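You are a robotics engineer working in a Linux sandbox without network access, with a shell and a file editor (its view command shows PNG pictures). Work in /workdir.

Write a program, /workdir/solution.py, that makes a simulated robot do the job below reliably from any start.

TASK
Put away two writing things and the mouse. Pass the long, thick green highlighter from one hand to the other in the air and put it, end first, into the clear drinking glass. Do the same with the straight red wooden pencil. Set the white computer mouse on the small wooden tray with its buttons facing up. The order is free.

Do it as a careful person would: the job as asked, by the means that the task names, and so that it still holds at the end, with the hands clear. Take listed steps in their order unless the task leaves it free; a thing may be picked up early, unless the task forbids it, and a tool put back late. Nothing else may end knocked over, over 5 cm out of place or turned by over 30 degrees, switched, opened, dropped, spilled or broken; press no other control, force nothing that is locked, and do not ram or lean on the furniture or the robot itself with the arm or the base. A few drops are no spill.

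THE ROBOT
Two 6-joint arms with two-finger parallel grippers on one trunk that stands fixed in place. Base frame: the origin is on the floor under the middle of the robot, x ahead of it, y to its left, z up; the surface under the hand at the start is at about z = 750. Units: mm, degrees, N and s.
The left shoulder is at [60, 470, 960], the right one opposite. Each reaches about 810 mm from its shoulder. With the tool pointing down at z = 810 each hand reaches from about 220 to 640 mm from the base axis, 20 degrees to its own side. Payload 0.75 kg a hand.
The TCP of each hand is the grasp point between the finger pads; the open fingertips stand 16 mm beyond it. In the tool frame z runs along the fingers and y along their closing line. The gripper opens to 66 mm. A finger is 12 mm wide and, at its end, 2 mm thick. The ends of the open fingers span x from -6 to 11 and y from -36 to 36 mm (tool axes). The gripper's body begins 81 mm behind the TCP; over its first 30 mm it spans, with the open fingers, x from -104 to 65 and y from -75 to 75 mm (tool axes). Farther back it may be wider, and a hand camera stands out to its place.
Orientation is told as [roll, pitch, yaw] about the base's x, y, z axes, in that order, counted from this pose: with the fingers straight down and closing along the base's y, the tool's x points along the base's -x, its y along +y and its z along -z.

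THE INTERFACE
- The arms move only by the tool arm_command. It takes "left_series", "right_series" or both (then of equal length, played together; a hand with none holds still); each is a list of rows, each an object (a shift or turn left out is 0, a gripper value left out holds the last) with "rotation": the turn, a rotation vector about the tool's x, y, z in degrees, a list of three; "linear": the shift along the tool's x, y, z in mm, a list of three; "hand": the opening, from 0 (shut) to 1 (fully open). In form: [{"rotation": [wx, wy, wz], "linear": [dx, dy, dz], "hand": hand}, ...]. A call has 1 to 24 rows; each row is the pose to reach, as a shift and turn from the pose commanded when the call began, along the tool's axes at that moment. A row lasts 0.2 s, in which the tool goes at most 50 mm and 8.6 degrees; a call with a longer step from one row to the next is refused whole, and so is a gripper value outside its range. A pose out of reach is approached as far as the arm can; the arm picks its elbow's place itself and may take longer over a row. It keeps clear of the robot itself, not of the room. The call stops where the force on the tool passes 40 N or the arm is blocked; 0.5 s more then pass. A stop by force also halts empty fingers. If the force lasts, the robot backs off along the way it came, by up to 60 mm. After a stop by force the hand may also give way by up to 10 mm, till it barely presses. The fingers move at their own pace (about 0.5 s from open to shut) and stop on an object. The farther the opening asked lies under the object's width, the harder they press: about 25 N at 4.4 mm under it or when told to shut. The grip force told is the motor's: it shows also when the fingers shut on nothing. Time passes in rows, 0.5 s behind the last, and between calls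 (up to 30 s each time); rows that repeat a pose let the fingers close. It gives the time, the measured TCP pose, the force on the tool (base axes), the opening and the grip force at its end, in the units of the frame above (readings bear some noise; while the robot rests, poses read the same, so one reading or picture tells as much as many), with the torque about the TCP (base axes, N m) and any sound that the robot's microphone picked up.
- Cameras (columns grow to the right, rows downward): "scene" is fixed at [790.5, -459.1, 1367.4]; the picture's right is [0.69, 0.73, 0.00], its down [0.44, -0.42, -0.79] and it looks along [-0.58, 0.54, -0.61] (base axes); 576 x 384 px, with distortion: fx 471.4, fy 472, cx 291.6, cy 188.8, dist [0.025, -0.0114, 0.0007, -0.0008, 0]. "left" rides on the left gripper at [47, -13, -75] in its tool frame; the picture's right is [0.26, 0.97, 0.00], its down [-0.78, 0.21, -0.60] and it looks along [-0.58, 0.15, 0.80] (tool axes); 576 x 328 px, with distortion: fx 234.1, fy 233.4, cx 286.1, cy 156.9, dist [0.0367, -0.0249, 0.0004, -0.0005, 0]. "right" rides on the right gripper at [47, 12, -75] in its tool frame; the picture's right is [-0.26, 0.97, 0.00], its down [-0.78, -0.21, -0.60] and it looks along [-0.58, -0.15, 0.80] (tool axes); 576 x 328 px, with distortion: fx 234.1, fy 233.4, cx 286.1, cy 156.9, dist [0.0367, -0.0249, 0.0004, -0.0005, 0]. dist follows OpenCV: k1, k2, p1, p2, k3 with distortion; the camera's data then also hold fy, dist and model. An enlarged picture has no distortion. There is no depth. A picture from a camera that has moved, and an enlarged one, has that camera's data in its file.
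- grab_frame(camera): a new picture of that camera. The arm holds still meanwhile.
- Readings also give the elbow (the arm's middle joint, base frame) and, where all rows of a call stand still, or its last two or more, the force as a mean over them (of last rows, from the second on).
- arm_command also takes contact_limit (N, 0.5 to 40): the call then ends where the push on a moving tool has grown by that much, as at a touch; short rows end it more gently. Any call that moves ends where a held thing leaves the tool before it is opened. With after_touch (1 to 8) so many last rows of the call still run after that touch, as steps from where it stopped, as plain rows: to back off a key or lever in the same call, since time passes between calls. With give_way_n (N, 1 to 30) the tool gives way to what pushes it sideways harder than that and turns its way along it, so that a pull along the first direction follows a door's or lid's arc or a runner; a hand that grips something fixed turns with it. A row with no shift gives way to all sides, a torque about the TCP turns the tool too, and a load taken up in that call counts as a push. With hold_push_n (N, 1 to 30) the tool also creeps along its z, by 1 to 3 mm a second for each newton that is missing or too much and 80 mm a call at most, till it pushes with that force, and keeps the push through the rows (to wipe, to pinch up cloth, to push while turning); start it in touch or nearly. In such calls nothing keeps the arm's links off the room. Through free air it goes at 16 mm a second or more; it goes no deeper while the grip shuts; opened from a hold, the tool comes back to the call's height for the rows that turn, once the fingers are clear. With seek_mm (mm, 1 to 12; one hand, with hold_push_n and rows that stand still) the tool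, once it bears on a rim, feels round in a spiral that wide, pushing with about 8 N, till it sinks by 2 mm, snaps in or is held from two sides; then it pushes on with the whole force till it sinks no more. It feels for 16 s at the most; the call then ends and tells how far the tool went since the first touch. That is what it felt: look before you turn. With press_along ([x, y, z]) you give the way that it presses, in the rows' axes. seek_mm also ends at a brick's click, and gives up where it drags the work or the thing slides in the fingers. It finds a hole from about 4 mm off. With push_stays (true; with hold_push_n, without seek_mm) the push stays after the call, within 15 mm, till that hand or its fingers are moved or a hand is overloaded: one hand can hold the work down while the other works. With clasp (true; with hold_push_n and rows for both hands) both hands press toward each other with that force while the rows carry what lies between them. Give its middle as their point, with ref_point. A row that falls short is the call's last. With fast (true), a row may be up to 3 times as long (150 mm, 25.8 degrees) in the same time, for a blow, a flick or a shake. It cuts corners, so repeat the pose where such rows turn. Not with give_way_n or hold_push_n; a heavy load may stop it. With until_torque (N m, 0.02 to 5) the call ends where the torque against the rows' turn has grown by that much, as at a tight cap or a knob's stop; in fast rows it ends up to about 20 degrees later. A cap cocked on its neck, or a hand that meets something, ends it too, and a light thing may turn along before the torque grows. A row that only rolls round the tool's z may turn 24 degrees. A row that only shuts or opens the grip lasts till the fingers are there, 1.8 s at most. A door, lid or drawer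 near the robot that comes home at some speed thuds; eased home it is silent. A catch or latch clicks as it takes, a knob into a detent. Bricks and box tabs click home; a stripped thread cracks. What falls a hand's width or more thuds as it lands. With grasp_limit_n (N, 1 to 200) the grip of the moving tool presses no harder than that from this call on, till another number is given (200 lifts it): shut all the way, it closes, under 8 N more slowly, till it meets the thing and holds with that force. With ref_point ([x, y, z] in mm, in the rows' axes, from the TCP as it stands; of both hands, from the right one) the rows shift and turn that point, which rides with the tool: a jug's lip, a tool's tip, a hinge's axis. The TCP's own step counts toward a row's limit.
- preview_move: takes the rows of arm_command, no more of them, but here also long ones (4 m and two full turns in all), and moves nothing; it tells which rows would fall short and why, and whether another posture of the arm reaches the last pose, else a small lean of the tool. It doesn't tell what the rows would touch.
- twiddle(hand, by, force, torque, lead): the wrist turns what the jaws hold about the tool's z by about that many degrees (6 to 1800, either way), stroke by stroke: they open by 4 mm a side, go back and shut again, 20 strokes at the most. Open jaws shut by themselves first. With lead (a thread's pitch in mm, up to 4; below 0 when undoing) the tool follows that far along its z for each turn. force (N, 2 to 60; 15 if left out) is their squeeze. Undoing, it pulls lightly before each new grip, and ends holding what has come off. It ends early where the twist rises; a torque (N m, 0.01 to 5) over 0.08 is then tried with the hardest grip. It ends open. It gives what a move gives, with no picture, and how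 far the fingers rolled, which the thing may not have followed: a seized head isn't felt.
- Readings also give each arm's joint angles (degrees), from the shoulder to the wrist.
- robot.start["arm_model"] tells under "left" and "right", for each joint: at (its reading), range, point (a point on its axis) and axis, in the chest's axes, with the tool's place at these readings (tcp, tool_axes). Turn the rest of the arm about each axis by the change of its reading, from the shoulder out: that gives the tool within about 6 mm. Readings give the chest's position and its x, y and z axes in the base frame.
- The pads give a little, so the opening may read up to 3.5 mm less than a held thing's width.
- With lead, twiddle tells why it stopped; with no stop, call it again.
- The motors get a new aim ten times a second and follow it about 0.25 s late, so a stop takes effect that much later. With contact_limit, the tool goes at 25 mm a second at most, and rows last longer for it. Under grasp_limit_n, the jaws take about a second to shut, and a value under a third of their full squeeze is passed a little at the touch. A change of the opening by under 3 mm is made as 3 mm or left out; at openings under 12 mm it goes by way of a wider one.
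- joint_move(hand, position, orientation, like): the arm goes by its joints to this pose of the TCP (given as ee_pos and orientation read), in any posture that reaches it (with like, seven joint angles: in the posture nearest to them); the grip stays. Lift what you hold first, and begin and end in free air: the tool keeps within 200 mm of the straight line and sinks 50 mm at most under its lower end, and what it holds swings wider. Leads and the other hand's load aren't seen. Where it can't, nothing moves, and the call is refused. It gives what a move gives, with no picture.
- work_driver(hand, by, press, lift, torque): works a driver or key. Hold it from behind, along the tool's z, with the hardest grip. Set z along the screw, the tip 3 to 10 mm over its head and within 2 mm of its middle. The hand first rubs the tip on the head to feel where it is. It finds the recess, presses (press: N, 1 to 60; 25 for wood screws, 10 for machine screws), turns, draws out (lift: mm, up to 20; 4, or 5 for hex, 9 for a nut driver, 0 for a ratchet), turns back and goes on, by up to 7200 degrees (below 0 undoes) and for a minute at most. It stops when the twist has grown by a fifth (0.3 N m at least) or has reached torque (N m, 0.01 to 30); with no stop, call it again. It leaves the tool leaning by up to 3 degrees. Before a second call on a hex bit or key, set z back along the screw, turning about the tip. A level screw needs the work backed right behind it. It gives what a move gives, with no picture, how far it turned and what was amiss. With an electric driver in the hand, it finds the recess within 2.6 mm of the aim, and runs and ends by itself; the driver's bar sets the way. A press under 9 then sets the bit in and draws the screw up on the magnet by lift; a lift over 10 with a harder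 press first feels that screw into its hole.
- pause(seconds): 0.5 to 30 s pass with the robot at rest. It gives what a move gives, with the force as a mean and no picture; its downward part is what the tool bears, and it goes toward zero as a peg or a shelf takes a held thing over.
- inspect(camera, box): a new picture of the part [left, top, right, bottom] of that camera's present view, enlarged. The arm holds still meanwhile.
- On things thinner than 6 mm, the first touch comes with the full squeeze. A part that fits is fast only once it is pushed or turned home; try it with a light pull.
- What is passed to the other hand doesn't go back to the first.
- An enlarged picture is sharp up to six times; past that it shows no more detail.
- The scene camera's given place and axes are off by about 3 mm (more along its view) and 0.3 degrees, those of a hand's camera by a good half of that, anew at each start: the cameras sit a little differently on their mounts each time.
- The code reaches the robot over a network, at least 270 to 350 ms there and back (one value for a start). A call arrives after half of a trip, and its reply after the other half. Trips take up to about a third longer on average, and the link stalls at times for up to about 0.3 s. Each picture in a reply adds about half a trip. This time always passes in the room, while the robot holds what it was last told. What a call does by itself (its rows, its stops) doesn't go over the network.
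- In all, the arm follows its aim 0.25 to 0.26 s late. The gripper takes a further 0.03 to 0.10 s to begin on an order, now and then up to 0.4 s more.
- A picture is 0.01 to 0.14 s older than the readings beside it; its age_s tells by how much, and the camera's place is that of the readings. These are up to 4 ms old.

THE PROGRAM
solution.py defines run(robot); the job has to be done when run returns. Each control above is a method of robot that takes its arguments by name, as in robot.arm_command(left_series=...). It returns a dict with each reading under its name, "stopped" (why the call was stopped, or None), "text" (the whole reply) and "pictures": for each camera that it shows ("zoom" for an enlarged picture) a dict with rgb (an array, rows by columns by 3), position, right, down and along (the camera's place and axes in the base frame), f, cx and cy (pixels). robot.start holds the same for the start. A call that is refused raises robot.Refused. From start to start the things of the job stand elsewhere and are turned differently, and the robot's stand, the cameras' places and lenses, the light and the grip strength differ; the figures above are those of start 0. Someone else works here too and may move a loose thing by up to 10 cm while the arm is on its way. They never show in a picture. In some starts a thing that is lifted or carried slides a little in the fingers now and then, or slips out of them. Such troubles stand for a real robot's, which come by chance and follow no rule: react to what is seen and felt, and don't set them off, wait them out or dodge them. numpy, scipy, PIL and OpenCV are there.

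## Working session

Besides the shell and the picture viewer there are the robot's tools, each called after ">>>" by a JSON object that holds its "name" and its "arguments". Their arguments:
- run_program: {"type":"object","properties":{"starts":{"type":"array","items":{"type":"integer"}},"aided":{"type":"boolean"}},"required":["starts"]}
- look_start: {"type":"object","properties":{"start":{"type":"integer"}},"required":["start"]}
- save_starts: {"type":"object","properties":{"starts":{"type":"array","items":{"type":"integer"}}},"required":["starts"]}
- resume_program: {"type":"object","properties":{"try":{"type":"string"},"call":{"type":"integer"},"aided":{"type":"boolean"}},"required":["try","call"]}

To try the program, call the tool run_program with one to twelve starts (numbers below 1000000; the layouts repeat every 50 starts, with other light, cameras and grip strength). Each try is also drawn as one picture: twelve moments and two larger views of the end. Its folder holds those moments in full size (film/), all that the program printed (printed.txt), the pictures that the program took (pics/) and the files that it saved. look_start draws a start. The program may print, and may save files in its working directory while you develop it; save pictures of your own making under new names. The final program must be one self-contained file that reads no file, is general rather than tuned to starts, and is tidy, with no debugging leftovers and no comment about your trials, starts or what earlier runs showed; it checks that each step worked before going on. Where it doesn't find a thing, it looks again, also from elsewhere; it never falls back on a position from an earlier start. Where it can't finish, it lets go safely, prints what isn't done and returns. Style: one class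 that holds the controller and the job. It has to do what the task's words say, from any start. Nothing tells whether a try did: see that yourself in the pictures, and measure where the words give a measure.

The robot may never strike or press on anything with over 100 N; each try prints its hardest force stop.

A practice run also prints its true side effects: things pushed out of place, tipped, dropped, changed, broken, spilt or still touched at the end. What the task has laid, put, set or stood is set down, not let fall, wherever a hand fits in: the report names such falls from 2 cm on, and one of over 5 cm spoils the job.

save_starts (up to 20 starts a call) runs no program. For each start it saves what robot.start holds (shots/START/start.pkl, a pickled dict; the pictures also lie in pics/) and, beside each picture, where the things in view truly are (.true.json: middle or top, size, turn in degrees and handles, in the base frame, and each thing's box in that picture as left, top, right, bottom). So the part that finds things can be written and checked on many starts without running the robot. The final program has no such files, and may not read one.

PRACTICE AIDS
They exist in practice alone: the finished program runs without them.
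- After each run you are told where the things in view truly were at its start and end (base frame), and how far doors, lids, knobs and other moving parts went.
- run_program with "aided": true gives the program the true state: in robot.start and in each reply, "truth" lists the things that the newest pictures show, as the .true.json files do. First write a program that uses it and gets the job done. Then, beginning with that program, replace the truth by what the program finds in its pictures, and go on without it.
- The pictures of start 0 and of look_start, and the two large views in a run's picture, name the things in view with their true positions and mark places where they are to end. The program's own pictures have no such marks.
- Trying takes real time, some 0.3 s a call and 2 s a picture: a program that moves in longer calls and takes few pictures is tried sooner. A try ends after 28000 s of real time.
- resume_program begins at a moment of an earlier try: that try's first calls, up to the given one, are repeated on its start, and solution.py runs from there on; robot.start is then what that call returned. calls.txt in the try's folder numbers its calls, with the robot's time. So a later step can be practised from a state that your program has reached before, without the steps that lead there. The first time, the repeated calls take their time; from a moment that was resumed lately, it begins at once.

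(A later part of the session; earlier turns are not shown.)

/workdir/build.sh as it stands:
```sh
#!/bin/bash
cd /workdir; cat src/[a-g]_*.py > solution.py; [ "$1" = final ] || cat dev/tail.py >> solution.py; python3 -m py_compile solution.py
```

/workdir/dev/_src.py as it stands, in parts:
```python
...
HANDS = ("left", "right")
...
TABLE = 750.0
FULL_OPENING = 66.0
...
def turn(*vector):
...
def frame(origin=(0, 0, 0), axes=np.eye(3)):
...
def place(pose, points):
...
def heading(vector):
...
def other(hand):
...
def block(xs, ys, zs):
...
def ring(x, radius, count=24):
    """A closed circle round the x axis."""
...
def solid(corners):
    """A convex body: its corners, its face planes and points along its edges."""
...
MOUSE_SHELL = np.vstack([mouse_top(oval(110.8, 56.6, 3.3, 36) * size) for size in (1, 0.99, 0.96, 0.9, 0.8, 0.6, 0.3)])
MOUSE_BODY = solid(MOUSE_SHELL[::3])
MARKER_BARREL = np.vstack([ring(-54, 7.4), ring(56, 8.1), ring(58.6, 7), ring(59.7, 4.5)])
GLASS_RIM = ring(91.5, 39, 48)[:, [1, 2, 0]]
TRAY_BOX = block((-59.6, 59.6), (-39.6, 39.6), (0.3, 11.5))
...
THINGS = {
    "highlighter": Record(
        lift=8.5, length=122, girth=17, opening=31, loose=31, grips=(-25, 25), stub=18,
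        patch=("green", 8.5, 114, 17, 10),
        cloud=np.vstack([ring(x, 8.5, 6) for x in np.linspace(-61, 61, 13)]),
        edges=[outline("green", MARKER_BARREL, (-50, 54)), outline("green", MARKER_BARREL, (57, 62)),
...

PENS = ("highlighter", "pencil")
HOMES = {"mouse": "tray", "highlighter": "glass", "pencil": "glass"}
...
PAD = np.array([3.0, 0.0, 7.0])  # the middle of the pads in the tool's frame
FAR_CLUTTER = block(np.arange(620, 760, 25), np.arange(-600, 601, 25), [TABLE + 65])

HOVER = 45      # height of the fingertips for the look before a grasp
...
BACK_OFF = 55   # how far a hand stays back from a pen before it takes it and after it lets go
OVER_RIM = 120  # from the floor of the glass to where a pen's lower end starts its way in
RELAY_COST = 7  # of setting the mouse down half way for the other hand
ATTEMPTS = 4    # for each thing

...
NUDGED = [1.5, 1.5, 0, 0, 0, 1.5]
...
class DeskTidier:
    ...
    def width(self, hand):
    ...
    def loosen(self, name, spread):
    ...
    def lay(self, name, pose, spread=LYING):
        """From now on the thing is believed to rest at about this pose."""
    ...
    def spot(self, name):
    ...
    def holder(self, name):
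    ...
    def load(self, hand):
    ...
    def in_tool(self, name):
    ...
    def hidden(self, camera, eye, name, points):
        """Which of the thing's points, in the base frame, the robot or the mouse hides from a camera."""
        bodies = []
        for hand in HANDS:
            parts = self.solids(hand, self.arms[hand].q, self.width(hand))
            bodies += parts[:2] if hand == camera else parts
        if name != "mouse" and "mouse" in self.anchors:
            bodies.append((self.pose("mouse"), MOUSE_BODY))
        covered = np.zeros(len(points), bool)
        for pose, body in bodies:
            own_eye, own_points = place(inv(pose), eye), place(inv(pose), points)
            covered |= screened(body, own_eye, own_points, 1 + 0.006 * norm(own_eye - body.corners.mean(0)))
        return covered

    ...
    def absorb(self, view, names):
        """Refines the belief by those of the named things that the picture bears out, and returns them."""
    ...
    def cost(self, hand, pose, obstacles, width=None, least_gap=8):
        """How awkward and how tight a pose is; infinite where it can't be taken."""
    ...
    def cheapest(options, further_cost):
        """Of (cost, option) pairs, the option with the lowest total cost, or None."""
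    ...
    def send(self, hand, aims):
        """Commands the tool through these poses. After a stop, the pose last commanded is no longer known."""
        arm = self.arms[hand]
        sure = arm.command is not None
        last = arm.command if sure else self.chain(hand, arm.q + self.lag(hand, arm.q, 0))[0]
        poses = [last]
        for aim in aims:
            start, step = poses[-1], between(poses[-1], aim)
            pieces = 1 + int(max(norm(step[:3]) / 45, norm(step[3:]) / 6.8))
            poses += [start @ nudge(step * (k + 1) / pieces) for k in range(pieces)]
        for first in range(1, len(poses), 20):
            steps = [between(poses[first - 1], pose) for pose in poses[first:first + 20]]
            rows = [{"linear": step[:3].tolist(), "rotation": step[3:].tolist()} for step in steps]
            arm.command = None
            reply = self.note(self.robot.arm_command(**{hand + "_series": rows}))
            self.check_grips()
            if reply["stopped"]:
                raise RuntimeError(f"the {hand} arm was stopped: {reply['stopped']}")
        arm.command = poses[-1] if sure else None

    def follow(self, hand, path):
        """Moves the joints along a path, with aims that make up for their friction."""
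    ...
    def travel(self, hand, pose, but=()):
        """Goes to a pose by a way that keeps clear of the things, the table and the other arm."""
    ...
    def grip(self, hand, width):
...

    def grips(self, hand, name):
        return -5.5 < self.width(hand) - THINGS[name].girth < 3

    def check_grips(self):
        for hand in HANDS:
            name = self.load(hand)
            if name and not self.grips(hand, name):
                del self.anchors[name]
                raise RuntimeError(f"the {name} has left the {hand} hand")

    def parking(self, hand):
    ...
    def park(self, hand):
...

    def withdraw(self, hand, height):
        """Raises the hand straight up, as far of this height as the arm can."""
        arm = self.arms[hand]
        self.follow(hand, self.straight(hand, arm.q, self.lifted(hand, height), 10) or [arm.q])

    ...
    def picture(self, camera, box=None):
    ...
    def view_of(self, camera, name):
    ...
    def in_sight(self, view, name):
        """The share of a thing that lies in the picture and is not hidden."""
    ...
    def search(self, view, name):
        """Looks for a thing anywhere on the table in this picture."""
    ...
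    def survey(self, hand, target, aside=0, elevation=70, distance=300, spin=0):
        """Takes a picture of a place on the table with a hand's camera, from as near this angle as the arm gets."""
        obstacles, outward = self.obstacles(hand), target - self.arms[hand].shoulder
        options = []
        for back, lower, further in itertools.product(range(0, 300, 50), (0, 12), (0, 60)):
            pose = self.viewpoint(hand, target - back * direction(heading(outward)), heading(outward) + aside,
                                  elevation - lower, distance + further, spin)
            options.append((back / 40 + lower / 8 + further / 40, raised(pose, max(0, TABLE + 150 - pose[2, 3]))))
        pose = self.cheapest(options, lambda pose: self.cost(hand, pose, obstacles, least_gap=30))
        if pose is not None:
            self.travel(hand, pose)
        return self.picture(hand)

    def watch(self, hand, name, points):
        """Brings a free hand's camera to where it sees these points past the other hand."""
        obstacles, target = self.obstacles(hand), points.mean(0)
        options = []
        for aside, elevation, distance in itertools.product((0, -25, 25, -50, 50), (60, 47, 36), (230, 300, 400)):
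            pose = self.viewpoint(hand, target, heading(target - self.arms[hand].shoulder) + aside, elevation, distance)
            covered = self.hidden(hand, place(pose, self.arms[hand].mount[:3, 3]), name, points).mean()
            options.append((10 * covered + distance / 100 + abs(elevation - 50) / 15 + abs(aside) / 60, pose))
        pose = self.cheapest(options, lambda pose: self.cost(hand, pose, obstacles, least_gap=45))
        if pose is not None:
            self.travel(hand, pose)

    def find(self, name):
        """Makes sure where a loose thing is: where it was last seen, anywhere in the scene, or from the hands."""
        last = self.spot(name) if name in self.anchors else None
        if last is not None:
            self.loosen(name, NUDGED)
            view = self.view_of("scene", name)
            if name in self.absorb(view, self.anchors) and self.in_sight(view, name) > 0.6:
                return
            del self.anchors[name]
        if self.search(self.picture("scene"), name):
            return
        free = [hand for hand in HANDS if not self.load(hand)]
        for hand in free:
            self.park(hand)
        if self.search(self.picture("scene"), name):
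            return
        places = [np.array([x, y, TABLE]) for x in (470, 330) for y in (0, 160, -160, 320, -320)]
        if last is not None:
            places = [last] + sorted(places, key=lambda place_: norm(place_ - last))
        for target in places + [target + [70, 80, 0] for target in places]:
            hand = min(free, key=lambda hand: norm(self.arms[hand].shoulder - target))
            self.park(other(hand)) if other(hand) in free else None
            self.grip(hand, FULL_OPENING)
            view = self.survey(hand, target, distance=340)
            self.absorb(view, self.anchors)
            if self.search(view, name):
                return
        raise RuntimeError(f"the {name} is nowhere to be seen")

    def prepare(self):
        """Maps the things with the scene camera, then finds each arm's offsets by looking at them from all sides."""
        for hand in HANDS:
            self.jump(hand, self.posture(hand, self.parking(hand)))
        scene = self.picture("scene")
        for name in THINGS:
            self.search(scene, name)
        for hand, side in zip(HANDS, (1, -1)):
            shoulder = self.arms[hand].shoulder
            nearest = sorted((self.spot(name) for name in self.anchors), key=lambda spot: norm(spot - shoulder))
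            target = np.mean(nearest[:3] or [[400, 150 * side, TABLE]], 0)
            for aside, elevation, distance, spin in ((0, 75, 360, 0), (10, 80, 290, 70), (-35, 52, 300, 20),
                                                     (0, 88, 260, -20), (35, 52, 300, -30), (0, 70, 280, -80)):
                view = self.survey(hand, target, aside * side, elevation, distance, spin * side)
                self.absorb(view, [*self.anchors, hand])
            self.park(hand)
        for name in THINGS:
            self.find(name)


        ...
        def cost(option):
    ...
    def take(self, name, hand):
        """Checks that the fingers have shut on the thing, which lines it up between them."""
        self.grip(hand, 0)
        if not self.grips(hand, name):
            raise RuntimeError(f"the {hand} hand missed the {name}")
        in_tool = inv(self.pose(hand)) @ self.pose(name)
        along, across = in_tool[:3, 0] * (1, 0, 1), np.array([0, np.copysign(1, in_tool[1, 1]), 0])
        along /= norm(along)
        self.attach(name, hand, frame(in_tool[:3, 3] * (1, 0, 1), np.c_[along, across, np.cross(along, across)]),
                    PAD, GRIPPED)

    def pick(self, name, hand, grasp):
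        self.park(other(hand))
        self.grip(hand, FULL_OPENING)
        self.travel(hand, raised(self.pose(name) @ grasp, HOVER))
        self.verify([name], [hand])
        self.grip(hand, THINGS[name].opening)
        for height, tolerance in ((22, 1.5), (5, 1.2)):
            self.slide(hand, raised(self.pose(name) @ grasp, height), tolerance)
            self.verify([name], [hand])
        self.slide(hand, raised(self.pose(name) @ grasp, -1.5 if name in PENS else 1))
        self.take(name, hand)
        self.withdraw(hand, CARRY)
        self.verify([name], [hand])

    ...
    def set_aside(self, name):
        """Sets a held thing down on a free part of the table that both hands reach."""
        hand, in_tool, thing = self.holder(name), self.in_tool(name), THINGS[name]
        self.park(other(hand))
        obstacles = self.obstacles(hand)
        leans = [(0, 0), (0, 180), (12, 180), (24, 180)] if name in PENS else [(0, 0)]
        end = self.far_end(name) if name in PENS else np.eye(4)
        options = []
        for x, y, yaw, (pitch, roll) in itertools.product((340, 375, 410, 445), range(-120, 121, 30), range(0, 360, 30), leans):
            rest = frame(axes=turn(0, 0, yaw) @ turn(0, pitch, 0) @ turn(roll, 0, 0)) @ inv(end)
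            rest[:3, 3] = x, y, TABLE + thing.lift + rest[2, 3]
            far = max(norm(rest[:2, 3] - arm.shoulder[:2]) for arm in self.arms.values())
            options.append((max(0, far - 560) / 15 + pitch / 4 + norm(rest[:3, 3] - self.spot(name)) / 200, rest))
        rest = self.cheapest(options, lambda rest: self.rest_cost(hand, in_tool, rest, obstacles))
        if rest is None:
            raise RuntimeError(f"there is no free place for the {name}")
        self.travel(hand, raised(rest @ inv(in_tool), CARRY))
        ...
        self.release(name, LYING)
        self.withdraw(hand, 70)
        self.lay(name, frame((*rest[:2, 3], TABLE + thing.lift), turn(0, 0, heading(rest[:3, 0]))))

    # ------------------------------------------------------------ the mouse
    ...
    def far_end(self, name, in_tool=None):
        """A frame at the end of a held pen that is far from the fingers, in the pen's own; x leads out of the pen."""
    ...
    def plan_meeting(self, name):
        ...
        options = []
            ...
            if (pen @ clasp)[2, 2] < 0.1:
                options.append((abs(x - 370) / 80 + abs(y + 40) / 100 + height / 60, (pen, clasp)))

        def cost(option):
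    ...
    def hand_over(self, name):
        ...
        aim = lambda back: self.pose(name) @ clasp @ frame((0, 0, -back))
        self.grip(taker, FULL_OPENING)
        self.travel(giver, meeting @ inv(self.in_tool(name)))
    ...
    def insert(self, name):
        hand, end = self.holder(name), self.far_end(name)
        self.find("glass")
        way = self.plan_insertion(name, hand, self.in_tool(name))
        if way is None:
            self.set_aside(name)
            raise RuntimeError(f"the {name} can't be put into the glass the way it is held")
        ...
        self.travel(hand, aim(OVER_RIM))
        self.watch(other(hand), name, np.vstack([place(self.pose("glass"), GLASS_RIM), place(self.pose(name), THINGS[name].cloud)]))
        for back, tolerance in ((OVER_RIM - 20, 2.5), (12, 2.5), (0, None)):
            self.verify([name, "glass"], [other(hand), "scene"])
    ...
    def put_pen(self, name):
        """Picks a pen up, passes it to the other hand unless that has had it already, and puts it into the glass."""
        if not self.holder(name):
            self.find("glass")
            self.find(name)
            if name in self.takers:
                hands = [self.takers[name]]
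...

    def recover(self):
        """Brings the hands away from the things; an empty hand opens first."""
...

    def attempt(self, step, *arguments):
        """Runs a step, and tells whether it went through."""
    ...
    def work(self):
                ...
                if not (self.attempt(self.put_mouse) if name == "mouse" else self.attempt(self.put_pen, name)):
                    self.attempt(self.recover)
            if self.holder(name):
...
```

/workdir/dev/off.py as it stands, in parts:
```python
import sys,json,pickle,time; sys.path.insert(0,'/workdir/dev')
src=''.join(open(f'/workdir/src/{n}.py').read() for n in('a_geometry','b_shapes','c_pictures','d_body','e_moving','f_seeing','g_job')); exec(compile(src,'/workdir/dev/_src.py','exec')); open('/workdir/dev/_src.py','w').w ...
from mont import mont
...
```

```bash
cd /workdir && python3 - <<'E'
def sub(p,a,b,n=1):
    s=open(p).read(); assert a in s,(p,a); open(p,'w').write(s.replace(a,b))
B,C,D,M,F,G=('src/%s.py'%n for n in('b_shapes','c_pictures','d_body','e_moving','f_seeing','g_job'))
sub(B,'''FAR_CLUTTER = block(np.arange(620, 760, 25), np.arange(-600, 601, 25), [TABLE + 65])
''','''FIXED_OBSTACLES = np.vstack([
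    block(range(620, 760, 35), range(-600, 601, 30), [TABLE + 65]),  # the clutter at the back of the table
    block([172], range(-600, 601, 20), (800, 830, 858)),             # the front and the top of the robot's trunk
    block((100, 135), range(-330, 331, 30), [858])])
''')
sub(M,"FAR_CLUTTER","FIXED_OBSTACLES")
sub(B,'''MOUSE_BODY = solid(MOUSE_SHELL[::3])
''','')
sub(B,'''GLASS_RIM =''','''OPAQUE = {"mouse": solid(MOUSE_SHELL[::3]), "highlighter": solid(np.vstack([ring(-61, 8, 8), ring(61, 8, 8)]))}
GLASS_RIM =''')
sub(D,'''        if name != "mouse" and "mouse" in self.anchors:
            bodies.append((self.pose("mouse"), MOUSE_BODY))
''','''        bodies += [(self.pose(each), body) for each, body in OPAQUE.items() if each != name and each in self.anchors]
''')
sub(D,"the robot or the mouse hides","the robot or another thing hides")
sub(M,'''            self.check_grips()
            if reply["stopped"]:
                raise RuntimeError(f"the {hand} arm was stopped: {reply['stopped']}")
''','''            self.check_grips()
            if reply["stopped"]:
                raise RuntimeError(f"the {hand} arm was stopped: {reply['stopped']}")
            if "out of reach" in reply["text"] or norm(reply[hand + "_ee_pos"] - poses[first:first + 20][-1][:3, 3]) > 30:
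                raise RuntimeError(f"the {hand} arm fell short of its aim")
''')
sub(M,'''    def grips(self, hand, name):
        return -5.5 < self.width(hand) - THINGS[name].girth < 3

    def check_grips(self):
        for hand in HANDS:
            name = self.load(hand)
            if name and not self.grips(hand, name):
                del self.anchors[name]
                raise''','''    def check_grips(self):
        """Raises if a thing has slipped out. It is then first looked for on the table under its last place."""
        for hand in HANDS:
            name = self.load(hand)
            if name and self.width(hand) < 0.35 * THINGS[name].girth:
                self.lay(name, lying(name, self.pose(name)))
                raise''')
sub(B,'''PENS = (''','''def lying(name, pose):
    """The pose of a thing that lies on the table right under this one."""
    return frame((*pose[:2, 3], TABLE + THINGS[name].lift), turn(0, 0, heading(pose[:3, 0])))


PENS = (''')
sub(G,'''        if not self.grips(hand, name):
''','''        if not -5.5 < self.width(hand) - THINGS[name].girth < 3:
''')
sub(G,'''        self.lay(name, frame((*rest[:2, 3], TABLE + thing.lift), turn(0, 0, heading(rest[:3, 0]))))
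''','''        self.lay(name, lying(name, rest))
''')
sub(G,"-1.5 if name in PENS else 1))","-3 if name in PENS else 1))")
sub(M,'''    def withdraw(self''','''    def make_room(self, hand, spot):
        """Takes a hand out of the way of a place. With a load it stays over the table, and as low as it is."""
        if not self.load(hand):
            return self.park(hand)
        pose, obstacles = self.pose(hand), self.obstacles(hand)
        places = [np.array([x, y, pose[2, 3]]) for x in (350, 410) for y in range(-300, 301, 50)]
        options = [(max(0, 220 - norm((each - spot)[:2])) / 20 + norm(each - pose[:3, 3]) / 300, frame(each, pose[:3, :3]))
                   for each in places]
        aside = self.cheapest(options, lambda aside: self.cost(hand, aside, obstacles))
        if aside is not None:
            self.travel(hand, aside)

    def withdraw(self''')
s=open(F).read()
a=s.index("    def find(self, name):"); b=s.index("    def prepare(self):")
s=s[:a]+'''    def still_there(self, view, name):
        """Whether the picture shows a loose thing where it was last seen."""
        if name not in self.anchors:
            return False
        self.loosen(name, NUDGED)
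        return name in self.absorb(view, self.anchors) and self.in_sight(view, name) > 0.55

    def found_in_scene(self, name):
        if name in self.anchors and self.still_there(self.view_of("scene", name), name):
            return True
        return self.search(self.picture("scene"), name)

    def found_by_hand(self, name, target):
        """Looks at a place from the nearest free hand. What turns up anew has to show from another side as well."""
        hand = min(HANDS, key=lambda hand: (bool(self.load(hand)), norm(self.arms[hand].shoulder - target)))
        if not self.load(other(hand)):
            self.park(other(hand))
        self.open_wide(hand)
        view = self.survey(hand, target, distance=340)
        if self.still_there(view, name):
            return True
        last = self.pose(name) if name in self.anchors else None
        if not self.search(view, name):
            return False
        if any(self.still_there(self.survey(hand, self.spot(name), aside, 58), name) for aside in (35, -35)):
            return True
        self.anchors.pop(name) if last is None else self.lay(name, last)
        return False

    def find(self, name):
        """Makes sure where a loose thing is: where it was last seen, anywhere in the scene, or from the hands."""
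        if self.found_in_scene(name):
            return
        places = [np.array([x, y, TABLE]) for x in (470, 330) for y in (0, 160, -160, 320, -320)]
        if name in self.anchors:
            places = [self.spot(name)] + sorted(places, key=lambda each: norm(each - self.spot(name)))
        for hand in sorted(HANDS, key=lambda hand: bool(self.load(hand))):
            self.make_room(hand, places[0])
        if self.found_in_scene(name):
            return
        if not any(self.found_by_hand(name, target) for target in places + [each + (70, 80, 0) for each in places]):
            raise RuntimeError(f"the {name} is nowhere to be seen")

'''+s[b:]
s=s.replace('''    def watch(self, hand, name, points):
        """Brings a free hand's camera to where it sees these points past the other hand."""
        obstacles, target = self.obstacles(hand), points.mean(0)
''','''    def watch(self, hand, target, name, points):
        """Points a free hand's camera at the target, from where it sees these points past the other hand."""
        obstacles = self.obstacles(hand)
        self.open_wide(hand)
''')
open(F,'w').write(s)
sub(M,'''    def check_grips(self):''','''    def open_wide(self, hand):
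        if self.width(hand) < FULL_OPENING - 1.5:
            self.grip(hand, FULL_OPENING)

    def check_grips(self):''')
sub(G,"self.grip(hand, FULL_OPENING)","self.open_wide(hand)")
sub(G,"self.grip(taker, FULL_OPENING)","self.open_wide(taker)")
sub(G,'''        hand, end = self.holder(name), self.far_end(name)
        self.find("glass")
''','''        hand, end = self.holder(name), self.far_end(name)
''')
sub(G,'''        self.watch(other(hand), name, np.vstack([place(self.pose("glass"), GLASS_RIM), place(self.pose(name), THINGS[name].cloud)]))
''','''        points = [place(aim(back) @ self.in_tool(name), THINGS[name].cloud) for back in (0, OVER_RIM)]
        self.watch(other(hand), self.spot("glass") + (0, 0, 65), name, np.vstack([place(self.pose("glass"), GLASS_RIM), *points]))
''')
sub(G,'''        if not self.holder(name):
            self.find("glass")
            self.find(name)
''','''        self.find("glass")
        if not self.holder(name):
            self.find(name)
''')
sub(G,'''        options = []
        for x, y, height, yaw, roll, twist in itertools.product(
                (370, 330, 410), (-40, 10, -90), (125, 165, 210),''','''        below = np.vstack([place(self.pose(each), THINGS[each].cloud)[:, :2] for each in ("glass", "tray") if each in self.anchors])
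        options = []
        for x, y, height, yaw, roll, twist in itertools.product(
                (370, 330, 410), (-90, -40, 10, 60, 110), (125, 165, 210),''')
sub(G,'''                options.append((abs(x - 370) / 80 + abs(y + 40) / 100 + height / 60, (pen, clasp)))
''','''                free = cdist(place(pen, THINGS[name].cloud[::9])[:, :2], below).min()
                options.append((abs(x - 370) / 80 + abs(y + 40) / 100 + height / 60 + max(0, 45 - free) / 15, (pen, clasp)))
''')
s=open(G).read()
a=s.index("    def recover(self):"); b=s.index("    def attempt(self")
s=s[:a]+'''    def back_away(self, hand):
        """Takes a hand without a load away from the things; it first lets go of whatever it has shut on."""
        if self.reading[hand + "_grip_force"] > 3:
            self.grip(hand, self.width(hand) + 12)
        if norm(self.spot(hand) - self.parking(hand)[:3, 3]) > 40:
            if not self.attempt(self.slide, hand, self.pose(hand) @ frame((0, 0, -BACK_OFF))):
                self.withdraw(hand, BACK_OFF)

    def recover(self):
        free = [hand for hand in HANDS if not self.load(hand)]
        for step, hand in itertools.product((self.back_away, self.park), free):
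            self.attempt(step, hand)

'''+s[b:]
s=s.replace("self.attempt(self.recover)","self.recover()")
open(G,'w').write(s)
sub(B,"ATTEMPTS = 4 ","ATTEMPTS = 7 ")
E
./build.sh; python3 dev/k2.py 1 7 8 10 11 12 13 14 15 16 17 18 19 20 21 22 23 24 25 26 27 28 29 | cut -c1-205 | awk '/mouse/ || /FAIL/ || /high/' | cut -c1-100
```

```text
1 mouse left tilt 21 q [ 58  41  88 -21  35  52] seat [inf inf] 0.1s
   high tilt 0 q [ 38  22 124   0  34  42] | meet [370.  10. 915.] yaw -90 qg [ 67  20 103 -55  52  
7 mouse right tilt 0 q [47 51 66  0 63 46] seat [0. 0.] 0.0s
   high tilt 0 q [33 42 83  0 54  4] | meet [370. -40. 875.] yaw -90 qg [ 69  31  92 -56  53  13] qt
8 mouse right tilt 0 q [ 53  47  74   0  59 -50] seat [0.6 0.1] 0.0s
   high tilt 0 q [ 19  34 100   0  46 -52] | meet [370. -40. 875.] yaw -90 qg [ 69  31  92 -56  53  
10 mouse right tilt 10 q [51 54 61 -6 57 36] seat [1.1 0.2] 0.1s
   high tilt 0 q [ 27  45  77   0  57 -40] | meet [370. -40. 875.] yaw -90 qg [ 69  31  92 -56  53  
11 mouse right tilt 0 q [ 57  57  54   0  69 -14] seat [0.1 0.1] 0.0s
   high tilt 0 q [  19   32  104    0   44 -112] | meet [370. -40. 875.] yaw -90 qg [ 69  31  92 -56
12 mouse right tilt 0 q [54 52 65  0 63 10] seat [0.2 1.7] 0.0s
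   high tilt 0 q [  24   33  102    0   45 -115] | meet [370. -40. 875.] yaw -90 qg [ 69  31  92 -56
13 mouse left tilt 0 q [52 37 94  0 49 15] seat [inf inf] 0.1s
   high tilt 0 q [ 11  31 106   0  43 -49] | meet [330.  10. 875.] yaw -90 qg [ 72  22 108 -59  51  
14 mouse right tilt 21 q [57 64 43 -7 53 18] seat [inf  0.] 0.1s
   high tilt 0 q [ 19  30 109   0  41 -18] | meet [370.  10. 875.] yaw -90 qg [ 67  24 105 -60  49  
15 mouse right tilt 0 q [59 43 81  0 55 34] seat [0. 0.] 0.0s
   high tilt 0 q [ 30  34 101   0  46  26] | meet [370. -90. 875.] yaw -90 qg [ 71  39  77 -52  59  
16 mouse right tilt 0 q [ 61  37  93   0  49 -47] seat [0.4 0. ] 0.0s
   high tilt 4 q [  45   60   48    1   67 -104] | meet [370. -40. 915.] yaw -90 qg [ 69  27  90 -52
17 mouse left tilt 21 q [ 53  53  65 -23  55  77] seat [0.8 inf] 0.1s
   high tilt 0 q [ 28  28 112   0  40 111] | meet [370.  10. 875.] yaw -90 qg [ 67  24 105 -60  49  
18 mouse right tilt 32 q [ 42  25 130  97  18  52] seat [0.7 2.3] 0.1s
   high tilt 0 q [ 32  41  87   0  53 106] | meet [370. -40. 915.] yaw -90 qg [ 69  27  90 -52  57  
19 mouse right tilt 0 q [ 54  60  48   0  72 107] seat [0. 0.] 0.0s
   high tilt 0 q [ 38  44  81   0  56 -12] | meet [370. -40. 875.] yaw -90 qg [ 69  31  92 -56  53  
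20 mouse right tilt 10 q [ 59  64  41  -5  84 -30] seat [3.3 0. ] 0.1s
   high tilt 0 q [ 31  34 101   0  45   4] | meet [370. -40. 915.] yaw -90 qg [ 69  27  90 -52  57  
21 mouse right tilt 0 q [ 63  46  76   0  58 -40] seat [0. 0.] 0.0s
   high tilt 0 q [ 41  31 106   0  43 -43] | meet [370. -40. 875.] yaw -90 qg [ 69  31  92 -56  53  
22 mouse right tilt 10 q [56 54 60 -2 56 13] seat [0.9 0.2] 0.1s
   high tilt 0 q [ 35  52  64   0  64 -86] | meet [370. -40. 875.] yaw -90 qg [ 69  31  92 -56  53  
23 mouse right tilt 10 q [ 48  56  57   3  58 -18] seat [0.1 inf] 0.0s
   high tilt 0 q [ 29  43  83   0  55 130] | meet [370. -40. 875.] yaw -90 qg [ 69  31  92 -56  53  
24 mouse right tilt 10 q [ 60  33 103  11  37 -47] seat [0.1 2.8] 0.1s
   high tilt 0 q [ 45  37  95   0  48 -54] | meet [330. -90. 875.] yaw -90 qg [ 76  37  81 -52  61  
25 mouse right tilt 0 q [ 53  63  41   0  75 -82] seat [0.3 0.3] 0.1s
   high tilt 0 q [  42   52   65    0   64 -124] | meet [330. -40. 875.] yaw -90 qg [ 74  29  96 -55
26 mouse right tilt 0 q [  47   38   92    0   50 -128] seat [0.  1.4] 0.0s
   high tilt 0 q [36 40 87  0 52  6] | meet [370. -40. 875.] yaw -90 qg [ 69  31  92 -56  53  13] qt
27 mouse left tilt 0 q [51 45 79  0 57 34] seat [inf inf] 0.1s
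   high tilt 0 q [ 31  43  82   0  55 -57] | meet [370.  10. 875.] yaw -90 qg [ 67  24 105 -60  49  
28 mouse right tilt 0 q [54 43 81  0 55 -8] seat [0.1 2.3] 0.0s
   high tilt 0 q [ 43  50  69   0  61 -81] | meet [370. -40. 875.] yaw -90 qg [ 69  31  92 -56  53  
29 mouse right tilt 0 q [  59   62   45    0   74 -104] seat [0.5 0. ] 0.0s
   high tilt 4 q [37 60 48  5 70 21] | meet [370. -40. 875.] yaw -90 qg [ 69  31  92 -55  53  13] qt
```

```bash
cd /workdir && ls && wc -l src/* && cat src/a_geometry.py src/b_shapes.py
```

```text
__pycache__
build.sh
dev
pics
runs
shots
solution.py
src
start0
  100 src/a_geometry.py
  127 src/b_shapes.py
  148 src/c_pictures.py
  257 src/d_body.py
  230 src/e_moving.py
  155 src/f_seeing.py
  333 src/g_job.py
 1350 total
"""Puts the mouse on the tray, and passes the highlighter and the pencil into the glass.

One Gaussian belief holds what is not known exactly: the offsets of the joints and the cameras,
and where the things lie on the table or sit in the fingers. Each picture refines it by fitting
the things' edges. Poses are 4 x 4 frames; lengths are in mm and angles in degrees.
"""
import itertools
from types import SimpleNamespace as Record

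import cv2
import numpy as np
from numpy.linalg import inv, norm
from scipy.ndimage import gaussian_filter1d
from scipy.spatial import ConvexHull
from scipy.spatial.distance import cdist
from scipy.spatial.transform import Rotation

HANDS = ("left", "right")
JOINTS = [0, 1, 3, 4, 5, 6]  # the real joints among the seven readings
TABLE = 750.0
FULL_OPENING = 66.0
FINGERTIP = 16.0  # how far the fingers reach beyond the TCP
DOWN = np.diag([-1.0, 1.0, -1.0])  # the tool's axes at roll = pitch = yaw = 0


# ---------------------------------------------------------------- geometry

def turn(*vector):
    return cv2.Rodrigues(np.radians(np.array(vector, float)))[0]


def frame(origin=(0, 0, 0), axes=np.eye(3)):
    pose = np.eye(4)
    pose[:3, :3], pose[:3, 3] = axes, origin
    return pose


def nudge(six):
    """The frame of a shift and a rotation vector."""
    return frame(six[:3], turn(*six[3:]))


def between(start, end):
    """The shift and rotation vector, in the start's axes, that lead to the end."""
    step = inv(start) @ end
    return np.r_[step[:3, 3], Rotation.from_matrix(step[:3, :3]).as_rotvec(degrees=True)]


def place(pose, points):
    return np.asarray(points, float) @ pose[:3, :3].T + pose[:3, 3]


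def heading(vector):
    return np.degrees(np.arctan2(vector[1], vector[0]))


def direction(azimuth, elevation=0):
    return turn(0, 0, azimuth) @ turn(0, -elevation, 0)[:, 0]


def raised(pose, height):
    return frame((0, 0, height)) @ pose


def other(hand):
    return HANDS[1 - HANDS.index(hand)]


def block(xs, ys, zs):
    return np.array(list(itertools.product(xs, ys, zs)), float)


def ring(x, radius, count=24):
    """A closed circle round the x axis."""
    angle = np.linspace(0, 2 * np.pi, count + 1)
    return np.c_[np.full(count + 1, x), radius * np.cos(angle), radius * np.sin(angle)]


def solid(corners):
    """A convex body: its corners, its face planes and points along its edges."""
    hull = ConvexHull(corners)
    sides = np.unique(np.sort(np.vstack([hull.simplices[:, pair] for pair in ([0, 1], [1, 2], [2, 0])])), axis=0)
    cloud = np.vstack([np.linspace(a, b, 2 + int(norm(a - b) / 45)) for a, b in hull.points[sides]])
    return Record(corners=hull.points[hull.vertices], planes=np.unique(hull.equations.round(4), axis=0),
                  cloud=np.unique(cloud.round(1), axis=0))


def outside(body, points):
    """How far, at least, each point lies outside a convex solid."""
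    return (points @ body.planes[:, :3].T + body.planes[:, 3]).max(-1)


def screened(body, eye, points, margin):
    """Whether the grown solid stands between the eye and each point."""
    height = body.planes[:, :3] @ eye + body.planes[:, 3] - margin
    rate = (points - eye) @ body.planes[:, :3].T + 1e-9
    crossing = -height / rate
    return np.where(rate < 0, crossing, 0).max(1).clip(0) < np.where(rate > 0, crossing, 1).min(1).clip(None, 1)


# ---------------------------------------------------------------- shapes

def outline(shade, points, span=(-np.inf, np.inf)):
    """The silhouette of a convex part that is strong in a shade, as far as it lies in a span of x."""
    return Record(kind="outline", shades=shade.split(), points=points, span=span)


def border(shade, points, core=None):
    """A fixed curve with the shade on one side. It shows where it faces away from its core."""
    return Record(kind="border", shades=[shade], points=np.array(points, float), core=core)


def line(width, points, core=None):
    """A thin dark line."""
    return Record(kind="line", shades=["dark"], points=np.array(points, float), core=core, width=width)


def band(shade, x, radius, side):
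    """The end of a pen's coloured stretch, which goes on to the given side."""
    return border(shade, ring(x, radius)[::-side], (x, 0, 0))


def oval(length, width, power, count):
    """A closed curve between an ellipse (power 2) and a rectangle."""
    angle = np.linspace(0, 2 * np.pi, count + 1)
    circle = np.c_[np.cos(angle), np.sin(angle)]
    return np.sign(circle) * np.abs(circle) ** (2 / power) * [length / 2, width / 2]


def mouse_top(plan):
    """The points of the mouse's dome over these places; x points to the buttons."""
    share = (np.abs(plan / [55.4, 28.3]) ** 3.3).sum(1) ** (1 / 3.3)
    return np.c_[plan, 3.5 + (16 - plan[:, 0] / 58) * (1 - share.clip(0, 1) ** 2.75) ** (1 / 2.75)]


MOUSE_SHELL = np.vstack([mouse_top(oval(110.8, 56.6, 3.3, 36) * size) for size in (1, 0.99, 0.96, 0.9, 0.8, 0.6, 0.3)])
MARKER_BARREL = np.vstack([ring(-54, 7.4), ring(56, 8.1), ring(58.6, 7), ring(59.7, 4.5)])
OPAQUE = {"mouse": solid(MOUSE_SHELL[::3]), "highlighter": solid(np.vstack([ring(-61, 8, 8), ring(61, 8, 8)]))}
GLASS_RIM = ring(91.5, 39, 48)[:, [1, 2, 0]]
TRAY_BOX = block((-59.6, 59.6), (-39.6, 39.6), (0.3, 11.5))

# lift: height of the thing's origin when it lies on the table
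# opening, loose: of the fingers, to pick it up and to let it go; grips: where along it they close, for either way round
# stub: how much of a pen stays behind the fingers of the hand that takes it over
# patch: shade, height, length, width and squareness of the outline to search for
THINGS = {
    "highlighter": Record(
        lift=8.5, length=122, girth=17, opening=31, loose=31, grips=(-25, 25), stub=18,
        patch=("green", 8.5, 114, 17, 10),
        cloud=np.vstack([ring(x, 8.5, 6) for x in np.linspace(-61, 61, 13)]),
        edges=[outline("green", MARKER_BARREL, (-50, 54)), outline("green", MARKER_BARREL, (57, 62)),
               band("green", -54, 7.4, 1), band("green", 14.3, 8, -1), band("green", 17.9, 8, 1)]),
    "pencil": Record(
        lift=4, length=174, girth=8, opening=22, loose=24, grips=(-25, 25), stub=28,
        patch=("red", 4, 133, 8, 10),
        cloud=np.vstack([ring(x, 4, 4) for x in np.linspace(-87, 87, 22)]),
        edges=[outline("red", np.vstack([ring(-63, 3.2), ring(72.3, 3.2)]), (-61, 67)),
               outline("red", np.vstack([ring(-85.8, 3.5), ring(-77.3, 3.5)])),
               band("red", -63, 3.2, 1), band("red", 72.3, 3.2, -1)]),
    "mouse": Record(
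        lift=0, girth=58, opening=66, loose=60.8, grips=(-4, -4),
        patch=("blue", 9, 112, 58, 2.8), cloud=MOUSE_SHELL[::2],
        edges=[*(outline("blue light", MOUSE_SHELL, span) for span in ((-60, -35), (-35, 35), (35, 60))),
               line(0.5, mouse_top(np.linspace((12.2, -22), (12.2, 22), 13)), (0, 0, -15)),
               line(0.5, mouse_top(np.linspace((13, 0), (48, 0), 10)), (0, 0, -40))]),
    "tray": Record(
        lift=0, patch=("brown", 8, 120, 80, 20), cloud=block(np.linspace(-60, 60, 13), np.linspace(-40, 40, 9), [12]),
        edges=[outline("brown", TRAY_BOX, span) for span in ((-61, -59), (-59, 59), (59, 61))]),
    "glass": Record(
        lift=0, patch=("thread", 91.5, 78, 78, 2), cloud=np.vstack([ring(z, 40)[:, [1, 2, 0]] for z in (30, 50, 70, 92)]),
        edges=[line(2.5, GLASS_RIM[start:start + 17], (0, 0, -9000)) for start in (0, 16, 32)]),
}

FINGER_SECTIONS = ((16, -3, 9, 0, 2), (-15, -13, 18, 2, 17), (-55, -25, 33, 6, 27), (-76, -25, 33, 6, 27))
FINGER = np.vstack([block(s[1:3], s[3:5], s[:1]) for s in FINGER_SECTIONS])  # y counts from the pad
FINGERS = {side: solid(FINGER * [1, side, 1]) for side in (1, -1)}
FINGER_EDGE = np.array([[-10.4, 2.3, -10], [-1.3, -0.1, 16], [8, -0.1, 16], [8.3, 1.4, 16], [13.2, 14.1, -10]])
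PALM = [solid(corners) for corners in (
    block((-35, 35), (-75, 75), (-103, -78)),      # rail
    block((-104, -30), (-28, 28), (-145, -92)),    # box on the back
    block((35, 70), (-30, 30), (-100, -70)),       # camera
    block((-38, 38), (-45, 45), (-240, -103)))]    # wrist


def finger_edges(width):
    """The outlines of both fingers as the hand's own camera sees them."""
    points = FINGER_EDGE + [0, width / 2, 0]
    return [border("dark", points), border("dark", points[::-1] * [1, -1, 1])]


def lying(name, pose):
    """The pose of a thing that lies on the table right under this one."""
    return frame((*pose[:2, 3], TABLE + THINGS[name].lift), turn(0, 0, heading(pose[:3, 0])))


PENS = ("highlighter", "pencil")
HOMES = {"mouse": "tray", "highlighter": "glass", "pencil": "glass"}
GLASS_FLOOR, GLASS_TOP = 12.0, 92.0
FLOOR_BORE, TOP_BORE = 31.0, 37.0  # the glass's inner radii
TRAY_SEAT = 9.0  # between the tray's floor and its rim, on which the ends of the mouse come to rest
PAD = np.array([3.0, 0.0, 7.0])  # the middle of the pads in the tool's frame
FIXED_OBSTACLES = np.vstack([
    block(range(620, 760, 35), range(-600, 601, 30), [TABLE + 65]),  # the clutter at the back of the table
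    block([172], range(-600, 601, 20), (800, 830, 858)),             # the front and the top of the robot's trunk
    block((100, 135), range(-330, 331, 30), [858])])

HOVER = 45      # height of the fingertips for the look before a grasp
CARRY = 36      # height at which a thing is carried over the table
BACK_OFF = 55   # how far a hand stays back from a pen before it takes it and after it lets go
OVER_RIM = 120  # from the floor of the glass to where a pen's lower end starts its way in
RELAY_COST = 7  # of setting the mouse down half way for the other hand
ATTEMPTS = 7    # for each thing

# Standard deviations of shifts and turns
SCENE_ERROR = [4, 4, 6, 0.35, 0.35, 0.35]
ARM_ERRORS = {"joints": [2, 1.2, 1.2, 4, 2.5, 4], "lens": [1.3, 1.3, 2.5, 0.2, 0.2, 0.2],
              "play": [0.8, 0.8, 0.8, 0.12, 0.12, 0.12]}
LYING = [6, 6, 0.1, 0.1, 0.1, 5]
NUDGED = [1.5, 1.5, 0, 0, 0, 1.5]
GRIPPED = [2, 0.4, 1.5, 1, 3, 1]
SLID = np.array([4, 0.2, 2.5, 0.5, 5, 0.5])
LEANING = [4, 7, 7, 0.1, 9, 9]
SEATED = [4, 4, 3, 2, 3, 4]
GOOD_SUPPORT = 0.62  # share of a thing's visible edges that a picture has to show
MOST_SURPRISE = 45   # squared standard deviations by which one picture may move the belief
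```

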